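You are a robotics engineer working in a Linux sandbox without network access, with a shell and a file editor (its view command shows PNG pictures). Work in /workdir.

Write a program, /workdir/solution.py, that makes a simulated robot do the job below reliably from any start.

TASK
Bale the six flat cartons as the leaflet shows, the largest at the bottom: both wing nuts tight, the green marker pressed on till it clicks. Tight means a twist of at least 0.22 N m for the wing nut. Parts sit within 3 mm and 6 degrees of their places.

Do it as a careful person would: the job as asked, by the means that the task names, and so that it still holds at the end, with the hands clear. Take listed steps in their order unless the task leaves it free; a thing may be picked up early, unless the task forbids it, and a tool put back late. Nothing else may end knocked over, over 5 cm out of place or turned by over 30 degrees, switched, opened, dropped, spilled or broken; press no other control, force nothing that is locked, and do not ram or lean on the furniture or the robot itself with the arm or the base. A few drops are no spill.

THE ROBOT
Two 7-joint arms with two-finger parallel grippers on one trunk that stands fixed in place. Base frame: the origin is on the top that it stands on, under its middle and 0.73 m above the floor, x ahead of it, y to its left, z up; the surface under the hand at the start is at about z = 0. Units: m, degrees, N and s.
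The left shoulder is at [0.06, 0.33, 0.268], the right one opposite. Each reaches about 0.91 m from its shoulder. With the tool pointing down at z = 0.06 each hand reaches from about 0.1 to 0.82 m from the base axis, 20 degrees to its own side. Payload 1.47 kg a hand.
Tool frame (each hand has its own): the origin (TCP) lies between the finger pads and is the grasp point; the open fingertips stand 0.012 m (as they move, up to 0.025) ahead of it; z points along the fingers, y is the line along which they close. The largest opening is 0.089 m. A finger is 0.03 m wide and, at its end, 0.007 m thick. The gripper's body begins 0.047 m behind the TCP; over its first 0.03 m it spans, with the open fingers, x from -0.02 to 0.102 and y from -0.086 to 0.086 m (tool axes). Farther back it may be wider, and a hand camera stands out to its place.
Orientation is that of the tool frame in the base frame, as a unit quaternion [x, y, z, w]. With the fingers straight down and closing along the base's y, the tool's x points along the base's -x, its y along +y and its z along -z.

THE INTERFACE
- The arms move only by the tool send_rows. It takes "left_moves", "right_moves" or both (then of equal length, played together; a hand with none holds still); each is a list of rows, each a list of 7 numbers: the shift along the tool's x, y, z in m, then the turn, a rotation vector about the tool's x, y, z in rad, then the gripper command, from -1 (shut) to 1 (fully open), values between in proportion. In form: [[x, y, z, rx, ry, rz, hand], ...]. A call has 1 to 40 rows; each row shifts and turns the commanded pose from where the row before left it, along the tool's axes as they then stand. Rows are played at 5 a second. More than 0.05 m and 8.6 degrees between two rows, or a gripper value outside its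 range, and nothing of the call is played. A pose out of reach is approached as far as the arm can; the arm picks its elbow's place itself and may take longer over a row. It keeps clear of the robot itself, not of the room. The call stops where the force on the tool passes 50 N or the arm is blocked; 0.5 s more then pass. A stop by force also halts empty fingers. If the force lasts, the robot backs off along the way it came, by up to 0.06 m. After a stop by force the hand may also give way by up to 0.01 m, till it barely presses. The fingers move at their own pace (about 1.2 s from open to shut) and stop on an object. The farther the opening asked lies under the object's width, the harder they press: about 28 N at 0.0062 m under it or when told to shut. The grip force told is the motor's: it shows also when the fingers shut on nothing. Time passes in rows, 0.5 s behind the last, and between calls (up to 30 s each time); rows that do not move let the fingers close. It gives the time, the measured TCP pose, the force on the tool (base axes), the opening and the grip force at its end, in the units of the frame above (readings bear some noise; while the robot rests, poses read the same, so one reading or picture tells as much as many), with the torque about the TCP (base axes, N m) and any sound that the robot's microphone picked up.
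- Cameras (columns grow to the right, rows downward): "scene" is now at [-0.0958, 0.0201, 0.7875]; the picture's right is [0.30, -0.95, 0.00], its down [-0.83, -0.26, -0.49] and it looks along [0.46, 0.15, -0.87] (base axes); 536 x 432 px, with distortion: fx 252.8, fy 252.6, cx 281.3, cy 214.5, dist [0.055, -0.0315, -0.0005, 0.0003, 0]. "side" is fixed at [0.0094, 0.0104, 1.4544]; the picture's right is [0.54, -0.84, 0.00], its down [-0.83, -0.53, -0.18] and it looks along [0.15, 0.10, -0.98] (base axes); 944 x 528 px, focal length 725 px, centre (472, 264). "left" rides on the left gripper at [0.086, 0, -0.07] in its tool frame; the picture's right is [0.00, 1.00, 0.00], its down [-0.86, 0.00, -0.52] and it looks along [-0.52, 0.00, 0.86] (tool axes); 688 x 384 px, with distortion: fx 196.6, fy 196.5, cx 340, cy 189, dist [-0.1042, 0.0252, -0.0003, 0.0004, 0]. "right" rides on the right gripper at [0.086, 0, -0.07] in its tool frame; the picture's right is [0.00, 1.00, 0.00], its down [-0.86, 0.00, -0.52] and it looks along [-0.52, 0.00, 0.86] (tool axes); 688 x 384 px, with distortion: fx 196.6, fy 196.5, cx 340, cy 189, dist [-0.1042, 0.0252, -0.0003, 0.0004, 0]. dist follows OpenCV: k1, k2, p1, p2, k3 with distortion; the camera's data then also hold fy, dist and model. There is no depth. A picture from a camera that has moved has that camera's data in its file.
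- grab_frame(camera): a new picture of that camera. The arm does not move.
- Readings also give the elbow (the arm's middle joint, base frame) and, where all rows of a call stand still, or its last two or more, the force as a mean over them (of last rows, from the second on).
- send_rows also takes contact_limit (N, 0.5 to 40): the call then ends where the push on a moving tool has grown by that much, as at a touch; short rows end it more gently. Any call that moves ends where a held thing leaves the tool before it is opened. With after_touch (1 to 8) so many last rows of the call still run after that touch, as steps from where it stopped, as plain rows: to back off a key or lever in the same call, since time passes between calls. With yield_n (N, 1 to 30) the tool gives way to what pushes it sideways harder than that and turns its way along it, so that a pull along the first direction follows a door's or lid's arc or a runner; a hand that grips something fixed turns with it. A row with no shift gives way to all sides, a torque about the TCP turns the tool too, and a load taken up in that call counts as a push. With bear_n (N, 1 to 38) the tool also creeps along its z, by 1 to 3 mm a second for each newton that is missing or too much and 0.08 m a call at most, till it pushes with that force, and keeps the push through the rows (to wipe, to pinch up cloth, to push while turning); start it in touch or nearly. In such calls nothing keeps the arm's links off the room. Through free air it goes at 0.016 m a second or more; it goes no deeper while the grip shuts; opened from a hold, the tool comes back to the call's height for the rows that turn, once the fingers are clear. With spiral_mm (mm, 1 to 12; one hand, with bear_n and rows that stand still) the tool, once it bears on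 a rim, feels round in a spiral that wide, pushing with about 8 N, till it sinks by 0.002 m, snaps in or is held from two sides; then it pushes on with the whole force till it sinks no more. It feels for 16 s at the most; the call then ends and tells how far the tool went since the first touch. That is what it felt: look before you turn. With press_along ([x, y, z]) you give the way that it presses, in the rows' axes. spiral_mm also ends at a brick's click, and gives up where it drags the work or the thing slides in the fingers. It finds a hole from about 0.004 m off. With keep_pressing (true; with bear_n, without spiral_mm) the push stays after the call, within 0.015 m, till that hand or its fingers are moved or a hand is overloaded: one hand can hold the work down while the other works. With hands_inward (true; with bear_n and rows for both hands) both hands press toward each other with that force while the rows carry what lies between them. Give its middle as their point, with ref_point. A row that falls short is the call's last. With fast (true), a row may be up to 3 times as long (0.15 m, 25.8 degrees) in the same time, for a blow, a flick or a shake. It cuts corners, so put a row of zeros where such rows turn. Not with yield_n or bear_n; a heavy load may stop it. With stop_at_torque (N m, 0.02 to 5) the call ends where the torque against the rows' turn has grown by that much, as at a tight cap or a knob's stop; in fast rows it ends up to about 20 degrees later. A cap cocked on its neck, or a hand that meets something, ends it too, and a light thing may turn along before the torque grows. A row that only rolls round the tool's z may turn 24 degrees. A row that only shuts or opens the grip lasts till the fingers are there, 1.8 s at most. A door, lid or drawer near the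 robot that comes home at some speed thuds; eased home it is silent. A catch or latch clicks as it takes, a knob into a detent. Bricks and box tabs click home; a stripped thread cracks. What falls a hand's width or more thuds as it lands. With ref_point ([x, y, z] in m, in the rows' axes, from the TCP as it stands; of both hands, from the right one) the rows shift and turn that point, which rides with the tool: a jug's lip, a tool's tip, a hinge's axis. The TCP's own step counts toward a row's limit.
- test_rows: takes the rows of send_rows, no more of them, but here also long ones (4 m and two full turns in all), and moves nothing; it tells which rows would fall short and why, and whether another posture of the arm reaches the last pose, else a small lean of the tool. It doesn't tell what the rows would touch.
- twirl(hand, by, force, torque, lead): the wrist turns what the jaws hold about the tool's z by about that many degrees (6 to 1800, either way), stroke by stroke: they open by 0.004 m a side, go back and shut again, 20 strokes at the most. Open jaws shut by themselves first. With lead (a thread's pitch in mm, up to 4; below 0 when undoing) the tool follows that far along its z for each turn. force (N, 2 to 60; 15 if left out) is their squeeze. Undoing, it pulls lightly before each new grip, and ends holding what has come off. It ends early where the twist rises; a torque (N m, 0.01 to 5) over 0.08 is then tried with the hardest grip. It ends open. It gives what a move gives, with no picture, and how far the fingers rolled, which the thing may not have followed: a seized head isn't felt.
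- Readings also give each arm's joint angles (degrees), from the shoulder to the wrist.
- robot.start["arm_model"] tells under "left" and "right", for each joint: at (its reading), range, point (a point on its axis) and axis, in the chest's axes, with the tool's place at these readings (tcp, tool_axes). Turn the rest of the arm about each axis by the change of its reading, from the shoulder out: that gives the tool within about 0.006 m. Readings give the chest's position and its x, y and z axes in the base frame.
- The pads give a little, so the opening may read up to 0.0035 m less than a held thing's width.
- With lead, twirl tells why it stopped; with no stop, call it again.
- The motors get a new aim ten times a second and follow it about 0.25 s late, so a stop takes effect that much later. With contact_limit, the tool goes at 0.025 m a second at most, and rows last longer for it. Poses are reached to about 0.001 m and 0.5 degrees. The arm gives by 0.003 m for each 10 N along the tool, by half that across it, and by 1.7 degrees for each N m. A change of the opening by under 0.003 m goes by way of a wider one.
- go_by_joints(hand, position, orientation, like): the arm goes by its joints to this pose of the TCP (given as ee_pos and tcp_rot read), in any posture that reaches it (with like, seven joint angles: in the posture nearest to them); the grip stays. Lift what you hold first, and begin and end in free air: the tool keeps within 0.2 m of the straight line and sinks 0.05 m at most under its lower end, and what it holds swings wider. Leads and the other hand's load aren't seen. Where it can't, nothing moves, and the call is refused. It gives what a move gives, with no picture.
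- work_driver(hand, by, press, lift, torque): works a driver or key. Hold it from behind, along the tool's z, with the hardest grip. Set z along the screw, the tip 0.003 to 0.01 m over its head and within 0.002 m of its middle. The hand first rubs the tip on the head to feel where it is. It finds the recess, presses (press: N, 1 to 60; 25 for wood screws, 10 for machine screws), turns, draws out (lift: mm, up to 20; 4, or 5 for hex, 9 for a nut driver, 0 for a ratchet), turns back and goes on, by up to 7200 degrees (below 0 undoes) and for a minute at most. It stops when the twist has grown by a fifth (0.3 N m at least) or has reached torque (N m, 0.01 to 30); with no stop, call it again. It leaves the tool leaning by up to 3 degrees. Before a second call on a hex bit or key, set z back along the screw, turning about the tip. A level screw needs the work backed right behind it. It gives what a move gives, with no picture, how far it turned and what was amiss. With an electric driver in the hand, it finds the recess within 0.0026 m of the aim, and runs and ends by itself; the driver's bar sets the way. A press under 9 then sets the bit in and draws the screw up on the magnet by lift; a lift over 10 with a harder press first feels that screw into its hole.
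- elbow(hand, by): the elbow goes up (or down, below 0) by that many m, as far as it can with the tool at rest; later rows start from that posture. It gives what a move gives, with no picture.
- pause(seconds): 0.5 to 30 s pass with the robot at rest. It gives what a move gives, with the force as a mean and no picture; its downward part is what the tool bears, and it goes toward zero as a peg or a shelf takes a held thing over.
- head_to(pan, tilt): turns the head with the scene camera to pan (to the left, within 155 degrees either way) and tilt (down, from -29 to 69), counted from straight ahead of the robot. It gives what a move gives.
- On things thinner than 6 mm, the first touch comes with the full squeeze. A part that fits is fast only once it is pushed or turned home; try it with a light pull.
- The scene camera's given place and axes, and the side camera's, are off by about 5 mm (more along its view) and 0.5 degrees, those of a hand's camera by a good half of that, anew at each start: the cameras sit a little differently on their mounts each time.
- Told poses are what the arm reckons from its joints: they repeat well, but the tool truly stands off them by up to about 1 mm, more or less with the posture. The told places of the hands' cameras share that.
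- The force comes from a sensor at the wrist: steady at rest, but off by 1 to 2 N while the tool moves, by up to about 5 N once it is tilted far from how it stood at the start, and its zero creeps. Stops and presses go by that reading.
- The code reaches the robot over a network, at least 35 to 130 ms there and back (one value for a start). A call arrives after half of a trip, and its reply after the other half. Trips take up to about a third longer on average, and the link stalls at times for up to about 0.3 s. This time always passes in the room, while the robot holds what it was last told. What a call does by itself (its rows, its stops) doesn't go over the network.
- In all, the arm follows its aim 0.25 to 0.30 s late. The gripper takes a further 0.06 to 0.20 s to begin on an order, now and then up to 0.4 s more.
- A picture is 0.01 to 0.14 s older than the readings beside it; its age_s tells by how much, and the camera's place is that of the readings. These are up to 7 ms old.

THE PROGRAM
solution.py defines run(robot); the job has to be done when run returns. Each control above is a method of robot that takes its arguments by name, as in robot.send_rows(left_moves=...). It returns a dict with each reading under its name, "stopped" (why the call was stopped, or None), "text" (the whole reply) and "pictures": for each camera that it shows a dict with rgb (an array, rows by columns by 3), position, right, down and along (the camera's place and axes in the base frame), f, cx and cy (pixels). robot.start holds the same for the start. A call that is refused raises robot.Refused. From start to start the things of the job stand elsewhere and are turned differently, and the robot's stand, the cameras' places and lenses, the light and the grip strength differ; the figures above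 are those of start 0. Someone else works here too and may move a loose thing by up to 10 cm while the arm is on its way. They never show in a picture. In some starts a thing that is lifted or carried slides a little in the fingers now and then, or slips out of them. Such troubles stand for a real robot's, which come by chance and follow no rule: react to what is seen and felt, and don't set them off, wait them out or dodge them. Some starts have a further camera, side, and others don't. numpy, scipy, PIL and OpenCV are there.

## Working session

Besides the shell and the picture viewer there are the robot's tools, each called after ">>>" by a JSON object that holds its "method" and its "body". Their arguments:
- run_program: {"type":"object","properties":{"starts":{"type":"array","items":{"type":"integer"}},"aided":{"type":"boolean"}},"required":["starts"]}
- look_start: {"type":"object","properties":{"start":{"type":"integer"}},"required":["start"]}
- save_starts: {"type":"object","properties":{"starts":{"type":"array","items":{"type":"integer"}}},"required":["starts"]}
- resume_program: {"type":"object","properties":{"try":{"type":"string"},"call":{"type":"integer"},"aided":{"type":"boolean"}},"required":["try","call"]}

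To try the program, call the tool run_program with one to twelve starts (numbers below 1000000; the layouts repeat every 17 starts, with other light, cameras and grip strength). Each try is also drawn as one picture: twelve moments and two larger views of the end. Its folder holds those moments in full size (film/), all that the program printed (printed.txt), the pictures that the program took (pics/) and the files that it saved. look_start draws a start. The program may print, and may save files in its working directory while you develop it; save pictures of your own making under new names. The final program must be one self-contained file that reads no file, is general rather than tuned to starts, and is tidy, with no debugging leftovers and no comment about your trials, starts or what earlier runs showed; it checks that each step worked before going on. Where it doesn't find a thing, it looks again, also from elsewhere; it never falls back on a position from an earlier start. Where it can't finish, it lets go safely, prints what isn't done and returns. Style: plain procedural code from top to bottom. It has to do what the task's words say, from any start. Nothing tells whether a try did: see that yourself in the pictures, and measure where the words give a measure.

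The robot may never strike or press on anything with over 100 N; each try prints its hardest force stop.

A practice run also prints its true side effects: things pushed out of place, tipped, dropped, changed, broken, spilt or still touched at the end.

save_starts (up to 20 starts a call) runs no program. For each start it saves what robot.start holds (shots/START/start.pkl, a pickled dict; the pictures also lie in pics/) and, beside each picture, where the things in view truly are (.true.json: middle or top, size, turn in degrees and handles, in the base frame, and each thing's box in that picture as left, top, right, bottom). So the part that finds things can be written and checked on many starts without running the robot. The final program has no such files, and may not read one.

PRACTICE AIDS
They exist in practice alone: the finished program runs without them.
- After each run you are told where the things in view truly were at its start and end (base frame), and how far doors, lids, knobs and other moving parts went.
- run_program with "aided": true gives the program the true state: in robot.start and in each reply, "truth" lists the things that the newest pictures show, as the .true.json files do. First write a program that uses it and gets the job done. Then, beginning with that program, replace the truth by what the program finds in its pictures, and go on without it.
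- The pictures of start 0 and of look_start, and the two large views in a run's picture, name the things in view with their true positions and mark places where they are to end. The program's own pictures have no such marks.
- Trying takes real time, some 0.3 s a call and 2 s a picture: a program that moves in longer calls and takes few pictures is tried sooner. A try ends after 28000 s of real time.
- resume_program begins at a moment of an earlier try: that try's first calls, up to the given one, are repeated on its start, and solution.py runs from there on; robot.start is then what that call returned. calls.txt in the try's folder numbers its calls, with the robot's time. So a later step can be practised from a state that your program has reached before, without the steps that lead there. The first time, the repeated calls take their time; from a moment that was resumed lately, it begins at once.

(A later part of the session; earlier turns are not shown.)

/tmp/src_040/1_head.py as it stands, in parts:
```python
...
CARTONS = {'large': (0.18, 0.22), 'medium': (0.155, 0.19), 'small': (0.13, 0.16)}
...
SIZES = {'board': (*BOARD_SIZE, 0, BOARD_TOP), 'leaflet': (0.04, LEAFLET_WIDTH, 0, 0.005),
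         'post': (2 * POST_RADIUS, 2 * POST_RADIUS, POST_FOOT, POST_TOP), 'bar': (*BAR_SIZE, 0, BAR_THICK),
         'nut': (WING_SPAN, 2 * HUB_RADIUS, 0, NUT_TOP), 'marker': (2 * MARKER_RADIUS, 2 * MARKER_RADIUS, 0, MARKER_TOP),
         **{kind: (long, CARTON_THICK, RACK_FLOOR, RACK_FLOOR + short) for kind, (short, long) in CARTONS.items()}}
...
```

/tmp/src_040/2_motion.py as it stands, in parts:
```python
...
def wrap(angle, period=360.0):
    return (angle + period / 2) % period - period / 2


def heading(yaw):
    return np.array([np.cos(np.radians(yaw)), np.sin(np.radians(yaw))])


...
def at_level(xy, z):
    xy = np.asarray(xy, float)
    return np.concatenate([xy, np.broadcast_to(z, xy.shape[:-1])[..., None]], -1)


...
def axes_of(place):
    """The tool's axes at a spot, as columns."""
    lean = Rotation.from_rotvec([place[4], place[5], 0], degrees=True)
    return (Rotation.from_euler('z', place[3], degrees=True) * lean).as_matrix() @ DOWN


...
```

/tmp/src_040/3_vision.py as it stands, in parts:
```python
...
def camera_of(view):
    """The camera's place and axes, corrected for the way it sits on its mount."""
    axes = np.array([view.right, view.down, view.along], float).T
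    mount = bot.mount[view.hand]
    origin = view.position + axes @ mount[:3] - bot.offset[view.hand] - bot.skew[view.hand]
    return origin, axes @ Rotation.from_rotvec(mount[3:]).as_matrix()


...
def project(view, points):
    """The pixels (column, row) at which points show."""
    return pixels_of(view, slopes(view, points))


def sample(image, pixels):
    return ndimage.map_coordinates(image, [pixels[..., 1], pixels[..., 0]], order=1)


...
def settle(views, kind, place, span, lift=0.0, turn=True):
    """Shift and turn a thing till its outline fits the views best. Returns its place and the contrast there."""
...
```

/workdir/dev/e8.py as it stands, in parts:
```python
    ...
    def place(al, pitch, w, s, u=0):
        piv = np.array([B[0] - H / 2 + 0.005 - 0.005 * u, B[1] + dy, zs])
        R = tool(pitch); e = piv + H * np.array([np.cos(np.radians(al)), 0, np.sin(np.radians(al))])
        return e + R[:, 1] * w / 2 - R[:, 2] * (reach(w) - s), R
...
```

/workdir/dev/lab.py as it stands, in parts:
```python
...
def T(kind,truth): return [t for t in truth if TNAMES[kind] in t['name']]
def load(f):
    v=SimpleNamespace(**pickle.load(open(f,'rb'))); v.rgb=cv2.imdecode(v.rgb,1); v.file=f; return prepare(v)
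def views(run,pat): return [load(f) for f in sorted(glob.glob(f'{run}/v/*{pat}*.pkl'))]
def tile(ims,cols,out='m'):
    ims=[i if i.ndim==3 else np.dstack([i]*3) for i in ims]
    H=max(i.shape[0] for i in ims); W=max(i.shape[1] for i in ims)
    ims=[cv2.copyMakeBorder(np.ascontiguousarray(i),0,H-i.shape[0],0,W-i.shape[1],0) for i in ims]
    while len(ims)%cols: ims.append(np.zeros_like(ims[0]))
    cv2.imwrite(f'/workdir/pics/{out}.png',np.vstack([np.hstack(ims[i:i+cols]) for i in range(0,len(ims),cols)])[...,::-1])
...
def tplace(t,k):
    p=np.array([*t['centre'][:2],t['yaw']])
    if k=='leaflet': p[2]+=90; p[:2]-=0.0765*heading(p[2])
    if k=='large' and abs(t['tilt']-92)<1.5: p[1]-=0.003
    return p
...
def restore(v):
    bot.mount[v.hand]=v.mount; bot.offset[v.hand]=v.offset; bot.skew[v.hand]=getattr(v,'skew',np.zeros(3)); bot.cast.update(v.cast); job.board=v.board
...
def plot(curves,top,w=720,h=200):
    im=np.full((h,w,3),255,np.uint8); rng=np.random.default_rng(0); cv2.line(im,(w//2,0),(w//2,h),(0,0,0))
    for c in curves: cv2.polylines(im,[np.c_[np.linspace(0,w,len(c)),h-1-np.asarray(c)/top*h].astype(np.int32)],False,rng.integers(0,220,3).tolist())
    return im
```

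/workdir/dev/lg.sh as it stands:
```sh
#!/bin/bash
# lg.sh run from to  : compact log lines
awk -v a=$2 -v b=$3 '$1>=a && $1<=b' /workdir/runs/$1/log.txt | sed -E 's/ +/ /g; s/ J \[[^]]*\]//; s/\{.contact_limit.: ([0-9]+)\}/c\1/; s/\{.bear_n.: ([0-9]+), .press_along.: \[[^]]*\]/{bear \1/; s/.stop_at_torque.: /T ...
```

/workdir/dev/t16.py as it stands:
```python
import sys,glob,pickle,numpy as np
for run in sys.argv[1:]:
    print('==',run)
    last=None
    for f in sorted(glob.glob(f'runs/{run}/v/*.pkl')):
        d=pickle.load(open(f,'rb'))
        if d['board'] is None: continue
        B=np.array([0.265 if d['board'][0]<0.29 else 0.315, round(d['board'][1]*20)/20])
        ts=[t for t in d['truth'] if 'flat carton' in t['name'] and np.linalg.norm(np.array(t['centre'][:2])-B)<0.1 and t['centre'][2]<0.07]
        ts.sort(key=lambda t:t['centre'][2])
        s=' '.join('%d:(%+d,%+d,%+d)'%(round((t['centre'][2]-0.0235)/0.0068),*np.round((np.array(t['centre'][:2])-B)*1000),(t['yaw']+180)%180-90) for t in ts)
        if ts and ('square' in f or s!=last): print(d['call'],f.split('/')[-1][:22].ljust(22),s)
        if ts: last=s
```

>>> {"method": "resume_program", "body": {"try": "040_start49", "call": 157, "aided": true}}

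```text
start 49: the program ran to its end; ended at 534 s after 170 calls; force stops 1, the hardest at 58 N; side effects: none; picture: runs/041_start49/film.png
truly, at the start (base frame, m): guide post middle [0.221, 0.039, 0.043], turned 90.0 degrees; guide post middle [0.269, 0.039, 0.043], turned 90.0 degrees; guide post middle [0.221, -0.009, 0.043], turned 90.0 degrees; guide post middle [0.269, -0.009, 0.043], turned 90.0 degrees; large flat carton middle [0.315, 0.672, 0.098], turned 0.0 degrees; large flat carton middle [0.315, 0.604, 0.098], turned 0.0 degrees; medium flat carton middle [0.315, 0.642, 0.086], turned 0.0 degrees; medium flat carton middle [0.315, 0.54, 0.086], turned 0.0 degrees; small flat carton middle [0.315, 0.574, 0.073], turned 0.0 degrees; small flat carton middle [0.315, 0.506, 0.073], turned 0.0 degrees; press bar middle [0.297, 0.099, 0.014], turned -6.0 degrees; wing nut middle [0.337, -0.036, 0.012], turned 66.0 degrees; wing nut middle [0.482, 0.063, 0.012], turned 91.0 degrees; bale marker middle [0.605, -0.004, 0.009], turned -135.0 degrees; leaflet middle [0.619, 0.279, 0.133], turned -91.0 degrees; green return box lid flap middle [0.33, -0.225, 0.002], turned to -0.0 degrees (shut 90.0, open 0.0)
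truly, at the end (base frame, m): guide post middle [0.416, 0.24, 0.043], turned -44.0 degrees; guide post middle [0.213, 0.36, 0.043], turned 32.0 degrees; guide post middle [0.416, 0.36, 0.043], turned -123.0 degrees; guide post middle [0.214, 0.24, 0.043], turned 34.0 degrees; large flat carton middle [0.313, 0.301, 0.024], turned -90.0 degrees; large flat carton middle [0.317, 0.301, 0.031], turned -91.0 degrees; medium flat carton middle [0.306, 0.304, 0.037], turned -91.0 degrees; medium flat carton middle [0.313, 0.293, 0.044], turned -87.0 degrees; small flat carton middle [0.313, 0.3, 0.051], turned -90.0 degrees; small flat carton middle [0.304, 0.303, 0.058], turned -90.0 degrees; press bar middle [0.297, 0.099, 0.014], turned -6.0 degrees; wing nut middle [0.337, -0.036, 0.012], turned 66.0 degrees; wing nut middle [0.482, 0.063, 0.012], turned 91.0 degrees; bale marker middle [0.605, -0.004, 0.009], turned -135.0 degrees; green return box left front ear middle [0.219, -0.569, 0.002], turned to -0.0 degrees (shut 90.0, open 0.0); green return box left side middle [0.219, -0.482, 0.002], turned to -0.0 degrees (shut 90.0, open 0.0)
truly, parts that move: green return box lid flap turns from 90 (shut) to 0 (open) degrees: -0 at the start, -0 to -0 on the way, -0 at the end; green return box left front ear turns from 90 (shut) to 0 (open) degrees: -0 at the start, -0 to -0 on the way, -0 at the end; green return box front wall turns from 90 (shut) to 0 (open) degrees: -0 at the start, -0 to -0 on the way, -0 at the end; green return box lid turns from 90 (shut) to 0 (open) degrees: -0 at the start, -0 to -0 on the way, -0 at the end; green return box left lid wing turns from 90 (shut) to 0 (open) degrees: 0 at the start, 0 to 0 on the way, 0 at the end; green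 return box left side turns from 90 (shut) to 0 (open) degrees: -0 at the start, -0 to -0 on the way, -0 at the end
The bale is done.
calls 170 cpu 10 events [(43, '', ' the force on the tool passed '), (54, 'locate err', 'medium', [27.4, 0.3, -0.4]), (62, 'locate err', 'medium', [24.9, 0.3, 0.1]), (66, 'locate err', 'medium', [-16.4, 0.4, -0.1])]
```

```bash
cd /workdir && grep -E "fault|early|truth|1\.2\}|passed|locate \[" runs/041_start49/log.txt | sed 's/  */ /g; s/J \[[^]]*\]//' | cut -c1-330; dev/lg.sh 041_start49 36 48 200; python dev/t16.py 041_start49
cat > /tmp/a.py <<'EOF'
exec(open('/workdir/dev/lab.py').read())
ims=[]
for pat in ('air','stand'):
  for v in views('runs/041_start49',pat):
    ims.append(v.rgb[:260,230:450])
tile(ims,6)
EOF
python /tmp/a.py
```

```text
 4 281.9 truth ([0.315, 0.672, 0.098], 0.0, 92) score 0.26 err [-0.1 -2.5 -0.7]
 4 281.9 < locate [ 0.3149 0.6695 -0.7 ]
 10 295.6 fault (0, 0, 0) stand [ 0.3416 0.2842 0.1591 89.9433 40. 0. ]
 12 296.7 truth ([0.305, 0.301, 0.114], -90.0, 50)
 13 296.7 . l 30 {'contact_limit': 1.2} [0.3424, 0.2846, 0.1592] a [90, 40, 0] w 0.0068 F [0.2, -0.1, 0.1] Mz 0.06  row 30 (left hand): TOUCH by as much as 
 13 303.9 early 0.0005
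 17 306.8 truth [([0.286, 0.3, 0.09], -90.0, 49)]
 29 324.1 truth ([0.315, 0.604, 0.098], 0.0, 92) score 0.32 err [-0.6 -2. -0.2]
 29 324.1 < locate [ 0.3144 0.602 -0.2 ]
 35 337.1 fault (4, 0.005, None) stand [ 0.3416 0.2842 0.166 89.9433 40. 0. ]
 37 338.2 truth ([0.301, 0.293, 0.117], -93.0, 50)
 38 338.2 . l 30 {'contact_limit': 1.2} [0.3498, 0.2839, 0.1761] a [90, 40, 0] w 0.0068 F [-0.1, 0.6, -1.0] Mz 0.06  row 20 (left hand): TOUCH by as much as 
 38 342.9 early 0.0129
 42 346.4 truth [([0.312, 0.301, 0.024], -90.0, 0), ([0.287, 0.293, 0.098], -96.0, 50)]
 43 346.4 . l 16 [0.3666, 0.2836, 0.0872] a [89, 31, 2] w 0.0888 F [1.8, 0.9, 3.2] Mz 0.03  row 16 (left hand): the force on the tool passed its limit at 58 
 54 364.4 truth ([0.315, 0.642, 0.086], 0.0, 90) score 0.41 err [27.4 0.3 -0.4]
 54 364.4 < locate [ 0.3424 0.6423 -0.4 ]
 58 367.8 truth ([0.315, 0.642, 0.086], 0.0, 90) score 0.35 err [-5.3 0.3 0. ]
 58 367.8 < locate [0.3097 0.6423 0. ]
 62 371.2 truth ([0.315, 0.642, 0.086], 0.0, 90) score 0.38 err [24.9 0.3 0.1]
 62 371.2 < locate [0.3399 0.6423 0.1 ]
 66 374.8 truth ([0.315, 0.642, 0.086], 0.0, 90) score 0.35 err [-16.4 0.4 -0.1]
 66 374.8 < locate [ 0.2986 0.6424 -0.1 ]
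 70 378.2 truth ([0.315, 0.642, 0.086], 0.0, 90) score 0.40 err [-1.2 0.4 -0.3]
 70 378.2 < locate [ 0.3138 0.6424 -0.3 ]
 74 381.7 truth ([0.315, 0.642, 0.086], 0.0, 90) score 0.40 err [-0.7 0.4 -0.1]
 74 381.7 < locate [ 0.3143 0.6424 -0.1 ]
 80 395.1 fault (0, 0.01, 0) stand [ 0.348 0.2992 0.1538 89.9433 40. 0. ]
 82 396.2 truth ([0.307, 0.3, 0.115], -91.0, 46)
 83 396.2 . l 30 {'contact_limit': 1.2} [0.366, 0.2995, 0.1776] a [89, 40, 0] w 0.0081 F [-0.8, 0.8, 0.8] Mz -0.04  row 4 (left hand): TOUCH by as much as w 
 83 397.7 early 0.0297
 87 402.2 truth [([0.313, 0.301, 0.024], -90.0, 0), ([0.317, 0.301, 0.031], -91.0, 0), ([0.307, 0.304, 0.038], -91.0, 0)]
 99 419.3 truth ([0.315, 0.54, 0.086], 0.0, 90) score 0.38 err [-0.1 0.5 -0.1]
 99 419.3 < locate [ 0.3149 0.5405 -0.1 ]
 105 432.2 fault (-6, 0, 0) stand [ 0.348 0.2992 0.1607 89.9433 40. 0. ]
 107 433.3 truth ([0.318, 0.293, 0.125], -86.0, 50)
 108 433.3 . l 30 {'contact_limit': 1.2} [0.3542, 0.2992, 0.168] a [90, 40, 0] w 0.0068 F [-0.1, 0.9, 0.0] Mz 0.07  row 23 (left hand): TOUCH by as much as 
 108 438.6 early 0.0095
 112 442.1 truth [([0.313, 0.301, 0.024], -90.0, 0), ([0.317, 0.301, 0.031], -91.0, 0), ([0.306, 0.304, 0.038], -91.0, 0), ([0.301, 0.292, 0.102], -84.0, 50)]
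 124 459.4 truth ([0.315, 0.574, 0.073], 0.0, 90) score 0.28 err [-0.1 1.2 -0.5]
 124 459.4 < locate [ 0.3149 0.5752 -0.5 ]
 130 472.2 fault (0, 0, 0) stand [ 0.3444 0.3142 0.1484 89.9433 40. 0. ]
 132 473.2 truth ([0.322, 0.3, 0.122], -90.0, 50)
 133 473.2 . l 30 {'contact_limit': 1.2} [0.3451, 0.314, 0.149] a [90, 40, 0] w 0.0068 F [0.0, 0.6, 0.2] Mz 0.06  row 30 (left hand): TOUCH by as much as 
 133 480.0 early 0.0008
 137 483.0 truth [([0.313, 0.301, 0.024], -90.0, 0), ([0.317, 0.301, 0.031], -91.0, 0), ([0.306, 0.304, 0.037], -91.0, 0), ([0.313, 0.293, 0.044], -87.0, 0), ([0.305, 0.3, 0.099], -90.0, 49)]
 149 499.9 truth ([0.315, 0.506, 0.073], 0.0, 90) score 0.29 err [-0.9 -0. 1. ]
 149 499.9 < locate [0.3141 0.506 1. ]
 155 512.4 fault (6, 0.006, -0.006) stand [ 0.3444 0.3142 0.1553 89.9433 40. 0. ]
 157 513.5 truth ([0.313, 0.303, 0.119], -95.0, 50)
 158 513.5 . l 30 {'contact_limit': 1.2} [0.3597, 0.3145, 0.1733] a [90, 40, 0] w 0.0068 F [-0.1, 0.5, 0.2] Mz 0.04  row 9 (left hand): TOUCH by as much as w 
 158 516.1 early 0.0235
 162 520.0 truth [([0.313, 0.301, 0.024], -90.0, 0), ([0.317, 0.301, 0.031], -91.0, 0), ([0.306, 0.304, 0.037], -91.0, 0), ([0.313, 0.293, 0.044], -87.0, 0), ([0.313, 0.3, 0.051], -90.0, 0), ([0.295, 0.303, 0.103], -91.0, 44)]
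 37 338.2 look 6 air_large
 37 338.2 truth ([0.301, 0.293, 0.117], -93.0, 50)
 38 338.2 . l 30 {'contact_limit': 1.2} [0.3498, 0.2839, 0.1761] a [90, 40, 0] w 0.0068 F [-0.1, 0.6, -1.0] Mz 0.06 row 20 (left hand): TOUCH by as much as 
 38 342.9 early 0.0129
 39 342.9 . l 1 [0.3499, 0.2839, 0.176] a [90, 40, -1] w 0.012 F [0.0, 0.5, -0.4] Mz 0.05 
 40 343.9 . l 4 [0.3413, 0.285, 0.1651] a [90, 41, 0] w 0.012 F [0.1, 0.6, -0.1] Mz 0.07 
 42 346.4 look 7 stand_large
 42 346.4 truth [([0.312, 0.301, 0.024], -90.0, 0), ([0.287, 0.293, 0.098], -96.0, 50)]
 43 346.4 . l 16 [0.3666, 0.2836, 0.0872] a [89, 31, 2] w 0.0888 F [1.8, 0.9, 3.2] Mz 0.03 row 16 (left hand): the force on the tool passed its limit at 58 
 44 350.5 . l 7 [0.3838, 0.2845, 0.1165] a [89, 30, 2] w 0.0848 F [0.1, 0.5, -0.5] Mz 0.04 
 45 352.5 . l 1 [0.3841, 0.2844, 0.1501] a [89, 30, 2] w 0.0848 F [0.3, 0.4, -0.3] Mz 0.03 
 47 353.3 . l 14 [0.3066, 0.2954, 0.209] a [180, 0, 0] w 0.0888 F [0.3, 0.3, -0.3] Mz -0.01 
 47 357.1 chose left [ 0.3076 0.2956 0.21 179.9433 0. 0. ] 0.0888 room 0.1426 strain 0.78
== 041_start49
24 004_square_carton_larg 0:(-3,+2,+0)
42 007_stand_large.pkl    0:(-3,+1,+0)
49 008_square_carton_larg 0:(-1,+1,+0)
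82 015_air_medium.pkl     0:(-1,+2,+0)
87 016_stand_medium.pkl   0:(-2,+1,+0) 1:(+2,+1,-1) 2:(-8,+4,-1)
94 017_square_carton_medi 0:(-2,+1,+0) 1:(+2,+1,-1) 2:(-8,+4,-1)
112 020_stand_medium.pkl   0:(-2,+1,+0) 1:(+2,+1,-1) 2:(-9,+4,-1)
119 021_square_carton_medi 0:(-2,+1,+0) 1:(+2,+1,-1) 2:(-9,+4,-1) 3:(-2,-7,+3)
144 025_square_carton_smal 0:(-2,+1,+0) 1:(+2,+1,-1) 2:(-9,+4,-1) 3:(-2,-7,+3) 4:(-1,+0,+0)
162 028_stand_small.pkl    0:(-2,+1,+0) 1:(+2,+1,-1) 2:(-9,+4,-1) 3:(-2,-7,+3) 4:(-2,+0,+0)
169 029_square_carton_smal 0:(-2,+1,+0) 1:(+2,+1,-1) 2:(-9,+4,-1) 3:(-2,-7,+3) 4:(-2,+0,+0) 5:(-11,+3,+0)
```

View /workdir/pics/m.png

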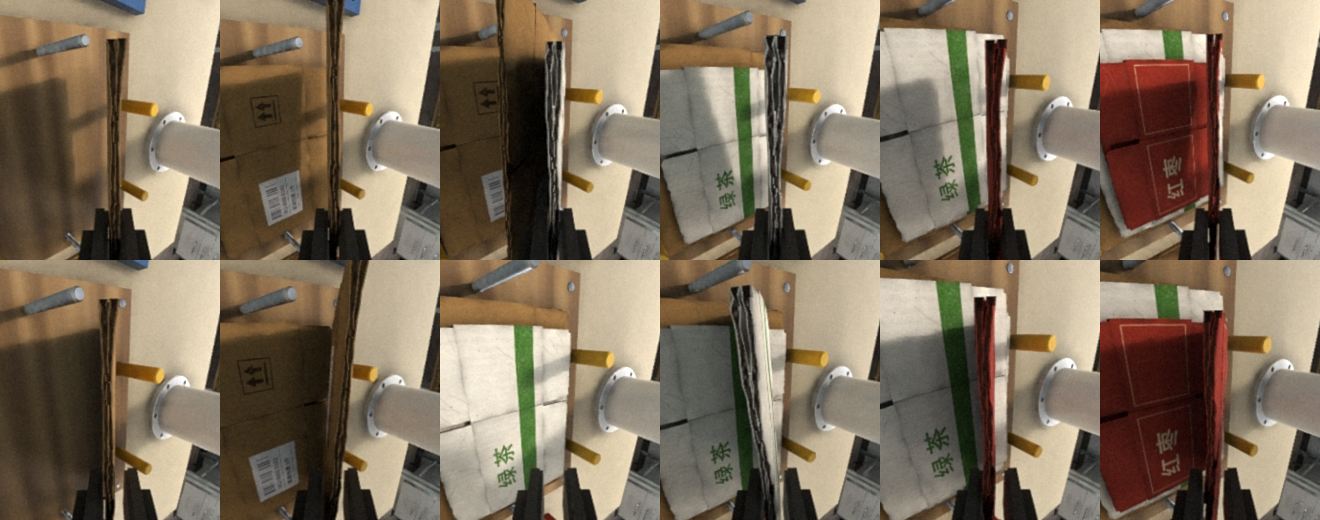

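```bash
cd /workdir && cat > dev/t18.py <<'EOF'
exec(open('/workdir/dev/lab.py').read())
def profile(view, corner, outward, across, along):
    points = corner + along[:, None, None] * outward + np.array([-9, -8, -2, -1, 0, 1, 2, 8, 9])[:, None] / 1000 * across
    px = project(view, points)
    c = np.array([sample(i, px) for i in (view.light, view.tint[..., 0], view.tint[..., 1])])
    return c, sample(view.free, px).min(1)
D=[]
for run in sorted(glob.glob('runs/029_*')+glob.glob('runs/03[0-3]*')+glob.glob('runs/04*')):
    for kind in CARTONS:
        for f in sorted(glob.glob(f'{run}/v/*take_{kind}*')+glob.glob(f'{run}/v/*air_{kind}*')+glob.glob(f'{run}/v/*stand_{kind}*')+glob.glob(f'{run}/v/*reseat*{kind}*')):
            v=load(f); restore(v); L,_,foot,top=SIZES[kind]
            ts=T(kind,v.truth)
            if not ts: continue
            A=axes_of(v.place)
            if 'take' in f:
                t=min(ts,key=lambda t:np.linalg.norm(np.array(t['centre'][:2])-v.place[:2]))
                if t['tilt']<80: continue
                p=tplace(t,kind); p=settle([v],kind,p,0.006)[0]*[0,1,1]+[p[0],0,0]; fw=p[2]+180*(abs(wrap(v.place[3]-p[2]))<90)
                out=np.r_[heading(fw),0]; corner=at_level(p[:2],top)+out*L/2; across=np.r_[heading(fw+90),0]
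            else:
                t=min(ts,key=lambda t:np.linalg.norm(np.array(t['centre'])-v.place[:3]))
                if abs(wrap(t['yaw']-v.place[3],180))>1.5 or t['tilt']<45: continue
                out,across=A[:,0],A[:,1]; corner=v.place[:3]-0.001*A[:,2]+out*(L/2+(t['centre']-v.place[:3])@out)
            along=np.arange(-0.06,0.06,0.0005)
            c,free=profile(v,corner,out,across,along)
            D.append(dict(f=f,kind=kind,c=c,free=free,beyond=(camera_of(v)[0]-corner)@out,dist=np.linalg.norm(camera_of(v)[0]-corner)))
pickle.dump(D,open('/tmp/ends.pkl','wb')); print(len(D))
EOF
python dev/t18.py
cat > /tmp/a.py <<'EOF'
exec(open('/workdir/dev/lab.py').read())
D=pickle.load(open('/tmp/ends.pkl','rb')); along=np.arange(-0.06,0.06,0.0005)
def old(c):
    c=c*[[[.5]],[[1]],[[1]]]
    return np.minimum(*[np.linalg.norm(c[..., 2:7] - f.mean(-1, keepdims=True), axis=0).mean(-1) for f in (c[..., :2], c[..., 7:])])
def dark(c): return np.minimum(c[0,:,:2].mean(-1),c[0,:,7:].mean(-1))-c[0,:,2:7].min(-1)
ims=[]
for kind in CARTONS:
    for air in (0,1):
        S=[d for d in D if d['kind']==kind and ('take' not in d['f'])==air and d['beyond']<0.002]
        ims+=[plot([old(d['c'])*(d['free']>.99) for d in S],0.8,w=360,h=150),plot([dark(d['c'])*(d['free']>.99) for d in S],2,w=360,h=150)]
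        print(kind,air,len(S),np.round([d['beyond']*1000 for d in S]))
tile(ims,4)
EOF
python /tmp/a.py
```

```text
82
large 0 26 [-26. -25. -24. -23. -29. -29. -22. -31. -31. -24. -24. -24. -23. -24. -25. -22. -22. -17. -30. -27. -30. -30. -24. -23. -13. -31.]
large 1 2 [-12. -12.]
medium 0 26 [-10.  -8. -14. -14. -13. -12. -18. -28. -15. -15.  -7.  -6. -13.  -6. -16. -29. -14. -14.  -8. -15.  -8. -16. -18. -29. -14.  -7.]
medium 1 1 [-12.]
small 0 10 [  1.   1.   1.  -0.  -1.   1.   0.  -0. -13. -27.]
small 1 2 [-12. -13.]
```

View /workdir/pics/m.png

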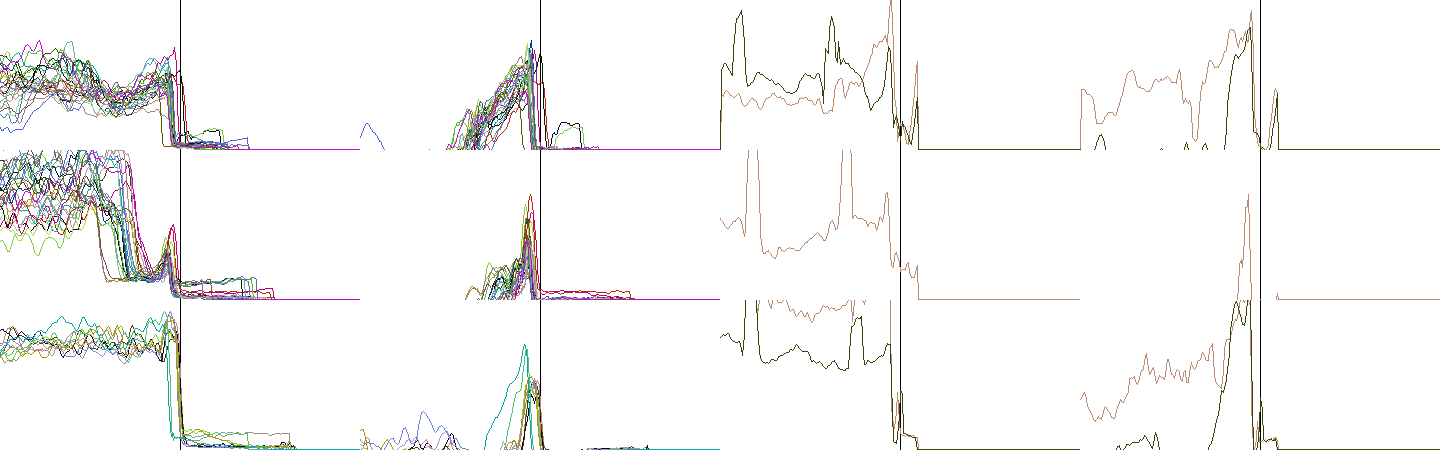

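```bash
cd /workdir && cat > /tmp/a.py <<'EOF'
exec(open('/workdir/dev/lab.py').read())
D=pickle.load(open('/tmp/ends.pkl','rb')); along=np.arange(-0.06,0.06,0.0005)
def old(c):
    c=c*[[[.5]],[[1]],[[1]]]
    return np.minimum(*[np.linalg.norm(c[..., 2:7] - f.mean(-1, keepdims=True), axis=0).mean(-1) for f in (c[..., :2], c[..., 7:])])
def dark(c): return (np.minimum(c[0,:,:2].mean(-1),c[0,:,7:].mean(-1))-c[0,:,2:7].min(-1)).clip(0)
def det(c,free,k,mode):
    f=free>.99; d=dark(c)*f; s=old(c)*f
    if mode==0:
        drop=-ndimage.gaussian_filter1d(d,2,order=1)*5
        beyond=np.cumsum(s[::-1])[::-1]*0.0005/0.02
        return along[(drop-k*beyond).argmax()]
    if mode==1:
        drop=-ndimage.gaussian_filter1d(d+s,2,order=1)*5
        beyond=np.cumsum((s+d/2)[::-1])[::-1]*0.0005/0.02
        return along[(drop-k*beyond).argmax()]
    if mode==2:
        g=s+d/2
        return along[np.cumsum(g.clip(0,2*k)-k).argmax()]
for mode,ks in ((0,(0.5,1,1.5,2)),(1,(0.5,1,1.5,2,3)),(2,(0.12,0.15,0.2))):
  for k in ks:
    e=np.array([det(d['c'],d['free'],k,mode)*1000 for d in D]); b=np.array([d['beyond']*1000 for d in D])
    sat=np.array([[det(d['c'],d['free']*(along<cut/1000),k,mode)*1000-cut for cut in (-6,-10,-15,-20)] for d in D if d['beyond']<0.002])
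    ok=b<-2
    print(mode,k,'mean %.1f sd %.1f'%(e[ok].mean(),e[ok].std()),'worst',np.sort(e[ok])[[0,1,2,-3,-2,-1]],'sat bad',(sat<-3).sum(),'of',sat.size, 'beyond',[(round(x),round(y)) for x,y in zip(b[~ok],e[~ok]) if x>3])
EOF
python /tmp/a.py
```

```text
0 0.5 mean -2.8 sd 1.1 worst [-6.5 -4.  -4.  -1.   1.   2. ] sat bad 4 of 268 beyond [(6, 2), (12, 2), (6, 1), (12, 4), (9, 3), (9, 3), (33, 17), (10, 1), (15, 6), (28, 15), (7, 3), (5, 2), (15, 54), (12, 52)]
0 1 mean -2.8 sd 1.1 worst [-6.5 -4.  -4.  -1.   1.   2. ] sat bad 1 of 268 beyond [(6, 2), (12, 4), (6, 1), (12, 4), (9, 3), (9, 3), (33, 17), (10, 47), (15, 6), (28, 16), (7, 3), (5, 2), (15, 54), (12, 52)]
0 1.5 mean -2.8 sd 1.2 worst [-6.5 -4.  -4.  -1.   1.   2. ] sat bad 1 of 268 beyond [(6, 2), (12, 4), (6, 1), (12, 5), (9, 3), (9, 3), (33, 17), (10, 47), (15, 6), (28, 16), (7, 3), (5, 2), (15, 54), (12, 52)]
0 2 mean -2.8 sd 1.2 worst [-6.5 -4.  -4.  -1.   1.   2. ] sat bad 1 of 268 beyond [(6, 2), (12, 4), (6, 1), (12, 5), (9, 3), (9, 3), (33, 17), (10, 47), (15, 51), (28, 16), (7, 3), (5, 2), (15, 54), (12, 52)]
1 0.5 mean -2.8 sd 1.2 worst [-6.5 -4.  -4.  -1.   1.   2. ] sat bad 30 of 268 beyond [(6, 2), (12, 4), (6, 1), (12, 4), (9, 3), (9, 3), (33, 17), (10, 1), (15, 6), (28, 15), (7, 3), (5, 2), (15, -4), (12, -6)]
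1 1 mean -2.8 sd 1.2 worst [-6.5 -4.  -4.  -1.   1.   2. ] sat bad 24 of 268 beyond [(6, 2), (12, 4), (6, 1), (12, 4), (9, 3), (9, 3), (33, 17), (10, 46), (15, 6), (28, 15), (7, 3), (5, 2), (15, 54), (12, 52)]
1 1.5 mean -2.8 sd 1.2 worst [-6.5 -4.  -4.  -1.   1.   2. ] sat bad 16 of 268 beyond [(6, 2), (12, 4), (6, 1), (12, 4), (9, 3), (9, 3), (33, 17), (10, 46), (15, 6), (28, 15), (7, 3), (5, 2), (15, 54), (12, 52)]
1 2 mean -2.8 sd 1.1 worst [-6.5 -4.  -4.  -1.   1.   2. ] sat bad 10 of 268 beyond [(6, 2), (12, 4), (6, 1), (12, 4), (9, 3), (9, 3), (33, 17), (10, 47), (15, 6), (28, 15), (7, 3), (5, 2), (15, 54), (12, 52)]
1 3 mean -2.5 sd 2.4 worst [-6.5 -4.  -4.   1.   2.  13.5] sat bad 7 of 268 beyond [(6, 2), (12, 4), (6, 1), (12, 4), (9, 3), (9, 3), (33, 17), (10, 47), (15, 6), (28, 15), (7, 3), (5, 2), (15, 54), (12, 52)]
2 0.12 mean -1.4 sd 3.8 worst [-6.5 -3.5 -3.5  5.5 13.  14. ] sat bad 3 of 268 beyond [(6, 2), (12, 5), (6, 2), (12, 5), (9, 5), (9, 4), (33, 17), (10, 1), (15, 6), (28, 11), (7, 3), (5, 3), (15, -2), (12, -3)]
2 0.15 mean -2.0 sd 2.9 worst [-6.5 -4.  -3.5  5.5  5.5 13. ] sat bad 10 of 268 beyond [(6, 2), (12, 5), (6, 2), (12, 5), (9, 4), (9, 4), (33, 12), (10, 0), (15, 6), (28, 10), (7, 3), (5, 3), (15, -4), (12, -5)]
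2 0.2 mean -2.8 sd 2.4 worst [-16.5  -6.5  -4.    1.    2.    5.5] sat bad 40 of 268 beyond [(6, 2), (12, 4), (6, 2), (12, 5), (9, 4), (9, 4), (33, 11), (10, -2), (15, 6), (28, 4), (7, 3), (5, 2), (15, -4), (12, -6)]
```

```bash
cd /workdir && cat >> /tmp/a.py <<'EOF'
print()
def det(c,free,k,m,t):
    f=free>.99; d=dark(c)*f; s=old(c)*f
    drop=-ndimage.gaussian_filter1d(d+m*s,2,order=1)*5
    beyond=np.cumsum((s-t).clip(0)[::-1])[::-1]*0.0005/0.02
    return along[(drop-k*beyond).argmax()]
for m in (0,0.2,0.4):
 for t in (0.07,0.1):
  for k in (1,2,4):
    e=np.array([det(d['c'],d['free'],k,m,t)*1000 for d in D]); b=np.array([d['beyond']*1000 for d in D])
    sat=np.array([[det(d['c'],d['free']*(along<cut/1000),k,m,t)*1000-cut for cut in (-6,-10,-15,-20)] for d in D if d['beyond']<0.002])
    ok=b<-2
    print(m,t,k,'mean %.1f sd %.1f'%(e[ok].mean(),e[ok].std()),'worst',np.sort(e[ok])[[0,1,2,-3,-2,-1]],'sat bad',(sat<-3).sum(), [(round(x),round(y)) for x,y in zip(b[~ok],e[~ok]) if x>9])
for d,x in zip(D,e):
    if d['beyond']<-0.002 and abs(x+2.8)>1.5: print(d['f'],x,d['beyond'])
EOF
python /tmp/a.py | tail -26
```

```text
2 0.15 mean -2.0 sd 2.9 worst [-6.5 -4.  -3.5  5.5  5.5 13. ] sat bad 10 of 268 beyond [(6, 2), (12, 5), (6, 2), (12, 5), (9, 4), (9, 4), (33, 12), (10, 0), (15, 6), (28, 10), (7, 3), (5, 3), (15, -4), (12, -5)]
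2 0.2 mean -2.8 sd 2.4 worst [-16.5  -6.5  -4.    1.    2.    5.5] sat bad 40 of 268 beyond [(6, 2), (12, 4), (6, 2), (12, 5), (9, 4), (9, 4), (33, 11), (10, -2), (15, 6), (28, 4), (7, 3), (5, 2), (15, -4), (12, -6)]

0 0.07 1 mean -2.8 sd 1.1 worst [-6.5 -4.  -4.  -1.   1.   2. ] sat bad 1 [(12, 4), (12, 4), (9, 3), (33, 17), (10, 1), (15, 6), (28, 15), (15, 47), (12, 0)]
0 0.07 2 mean -2.8 sd 1.2 worst [-6.5 -4.  -4.  -1.   1.   2. ] sat bad 1 [(12, 4), (12, 5), (9, 3), (33, 17), (10, 1), (15, 6), (28, 15), (15, 47), (12, 41)]
0 0.07 4 mean -2.8 sd 1.2 worst [-6.5 -4.  -4.  -1.   1.   2. ] sat bad 1 [(12, 4), (12, 5), (9, 3), (33, 17), (10, 1), (15, 6), (28, 15), (15, 47), (12, 41)]
0 0.1 1 mean -2.8 sd 1.1 worst [-6.5 -4.  -4.  -1.   1.   2. ] sat bad 1 [(12, 4), (12, 4), (9, 3), (33, 17), (10, 1), (15, 6), (28, 15), (15, 41), (12, 0)]
0 0.1 2 mean -2.8 sd 1.1 worst [-6.5 -4.  -4.  -1.   1.   2. ] sat bad 1 [(12, 4), (12, 5), (9, 3), (33, 17), (10, 1), (15, 6), (28, 15), (15, 41), (12, 0)]
0 0.1 4 mean -2.8 sd 1.2 worst [-6.5 -4.  -4.  -1.   1.   2. ] sat bad 1 [(12, 4), (12, 5), (9, 3), (33, 17), (10, 1), (15, 6), (28, 15), (15, 41), (12, 0)]
0.2 0.07 1 mean -2.8 sd 1.1 worst [-6.5 -4.  -4.  -1.   1.   2. ] sat bad 5 [(12, 4), (12, 4), (9, 3), (33, 17), (10, 1), (15, 6), (28, 15), (15, 54), (12, 0)]
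0.2 0.07 2 mean -2.8 sd 1.2 worst [-6.5 -4.  -4.  -1.   1.   2. ] sat bad 1 [(12, 4), (12, 4), (9, 3), (33, 17), (10, 1), (15, 6), (28, 15), (15, 54), (12, 40)]
0.2 0.07 4 mean -2.8 sd 1.2 worst [-6.5 -4.  -4.  -1.   1.   2. ] sat bad 0 [(12, 4), (12, 5), (9, 3), (33, 17), (10, 1), (15, 6), (28, 15), (15, 54), (12, 40)]
0.2 0.1 1 mean -2.8 sd 1.1 worst [-6.5 -4.  -4.  -1.   1.   2. ] sat bad 7 [(12, 4), (12, 4), (9, 3), (33, 17), (10, 1), (15, 6), (28, 15), (15, -4), (12, 0)]
0.2 0.1 2 mean -2.8 sd 1.2 worst [-6.5 -4.  -4.  -1.   1.   2. ] sat bad 1 [(12, 4), (12, 4), (9, 3), (33, 17), (10, 1), (15, 6), (28, 15), (15, -4), (12, 0)]
0.2 0.1 4 mean -2.8 sd 1.2 worst [-6.5 -4.  -4.  -1.   1.   2. ] sat bad 1 [(12, 4), (12, 5), (9, 3), (33, 17), (10, 1), (15, 6), (28, 15), (15, -3), (12, 0)]
0.4 0.07 1 mean -2.8 sd 1.1 worst [-6.5 -4.  -4.  -1.   1.   2. ] sat bad 9 [(12, 4), (12, 4), (9, 3), (33, 17), (10, 1), (15, 6), (28, 15), (15, -4), (12, -6)]
0.4 0.07 2 mean -2.8 sd 1.2 worst [-6.5 -4.  -4.  -1.   1.   2. ] sat bad 5 [(12, 4), (12, 4), (9, 3), (33, 17), (10, 1), (15, 6), (28, 15), (15, 54), (12, 40)]
0.4 0.07 4 mean -2.8 sd 1.2 worst [-6.5 -4.  -4.  -1.   1.   2. ] sat bad 0 [(12, 4), (12, 5), (9, 3), (33, 17), (10, 1), (15, 6), (28, 15), (15, 54), (12, 40)]
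0.4 0.1 1 mean -2.8 sd 1.1 worst [-6.5 -4.  -4.  -1.   1.   2. ] sat bad 11 [(12, 4), (12, 4), (9, 3), (33, 17), (10, 1), (15, 6), (28, 15), (15, -4), (12, -6)]
0.4 0.1 2 mean -2.8 sd 1.2 worst [-6.5 -4.  -4.  -1.   1.   2. ] sat bad 8 [(12, 4), (12, 4), (9, 3), (33, 17), (10, 1), (15, 6), (28, 15), (15, -4), (12, -6)]
0.4 0.1 4 mean -2.8 sd 1.2 worst [-6.5 -4.  -4.  -1.   1.   2. ] sat bad 2 [(12, 4), (12, 5), (9, 3), (33, 17), (10, 1), (15, 6), (28, 15), (15, -4), (12, -6)]
runs/031_start1/v/003_take_large.pkl 2.0000000000000573 -0.02410000000000001
runs/031_start2/v/003_take_large.pkl -0.9999999999999454 -0.0238976061761009
runs/031_start7/v/003_take_large.pkl -6.49999999999995 -0.023796992837206692
runs/031_start8/v/003_take_large.pkl 1.0000000000000564 -0.024657429134841324
runs/033_start29/v/043_take_medium.pkl -0.9999999999999454 -0.0063772647167504
```

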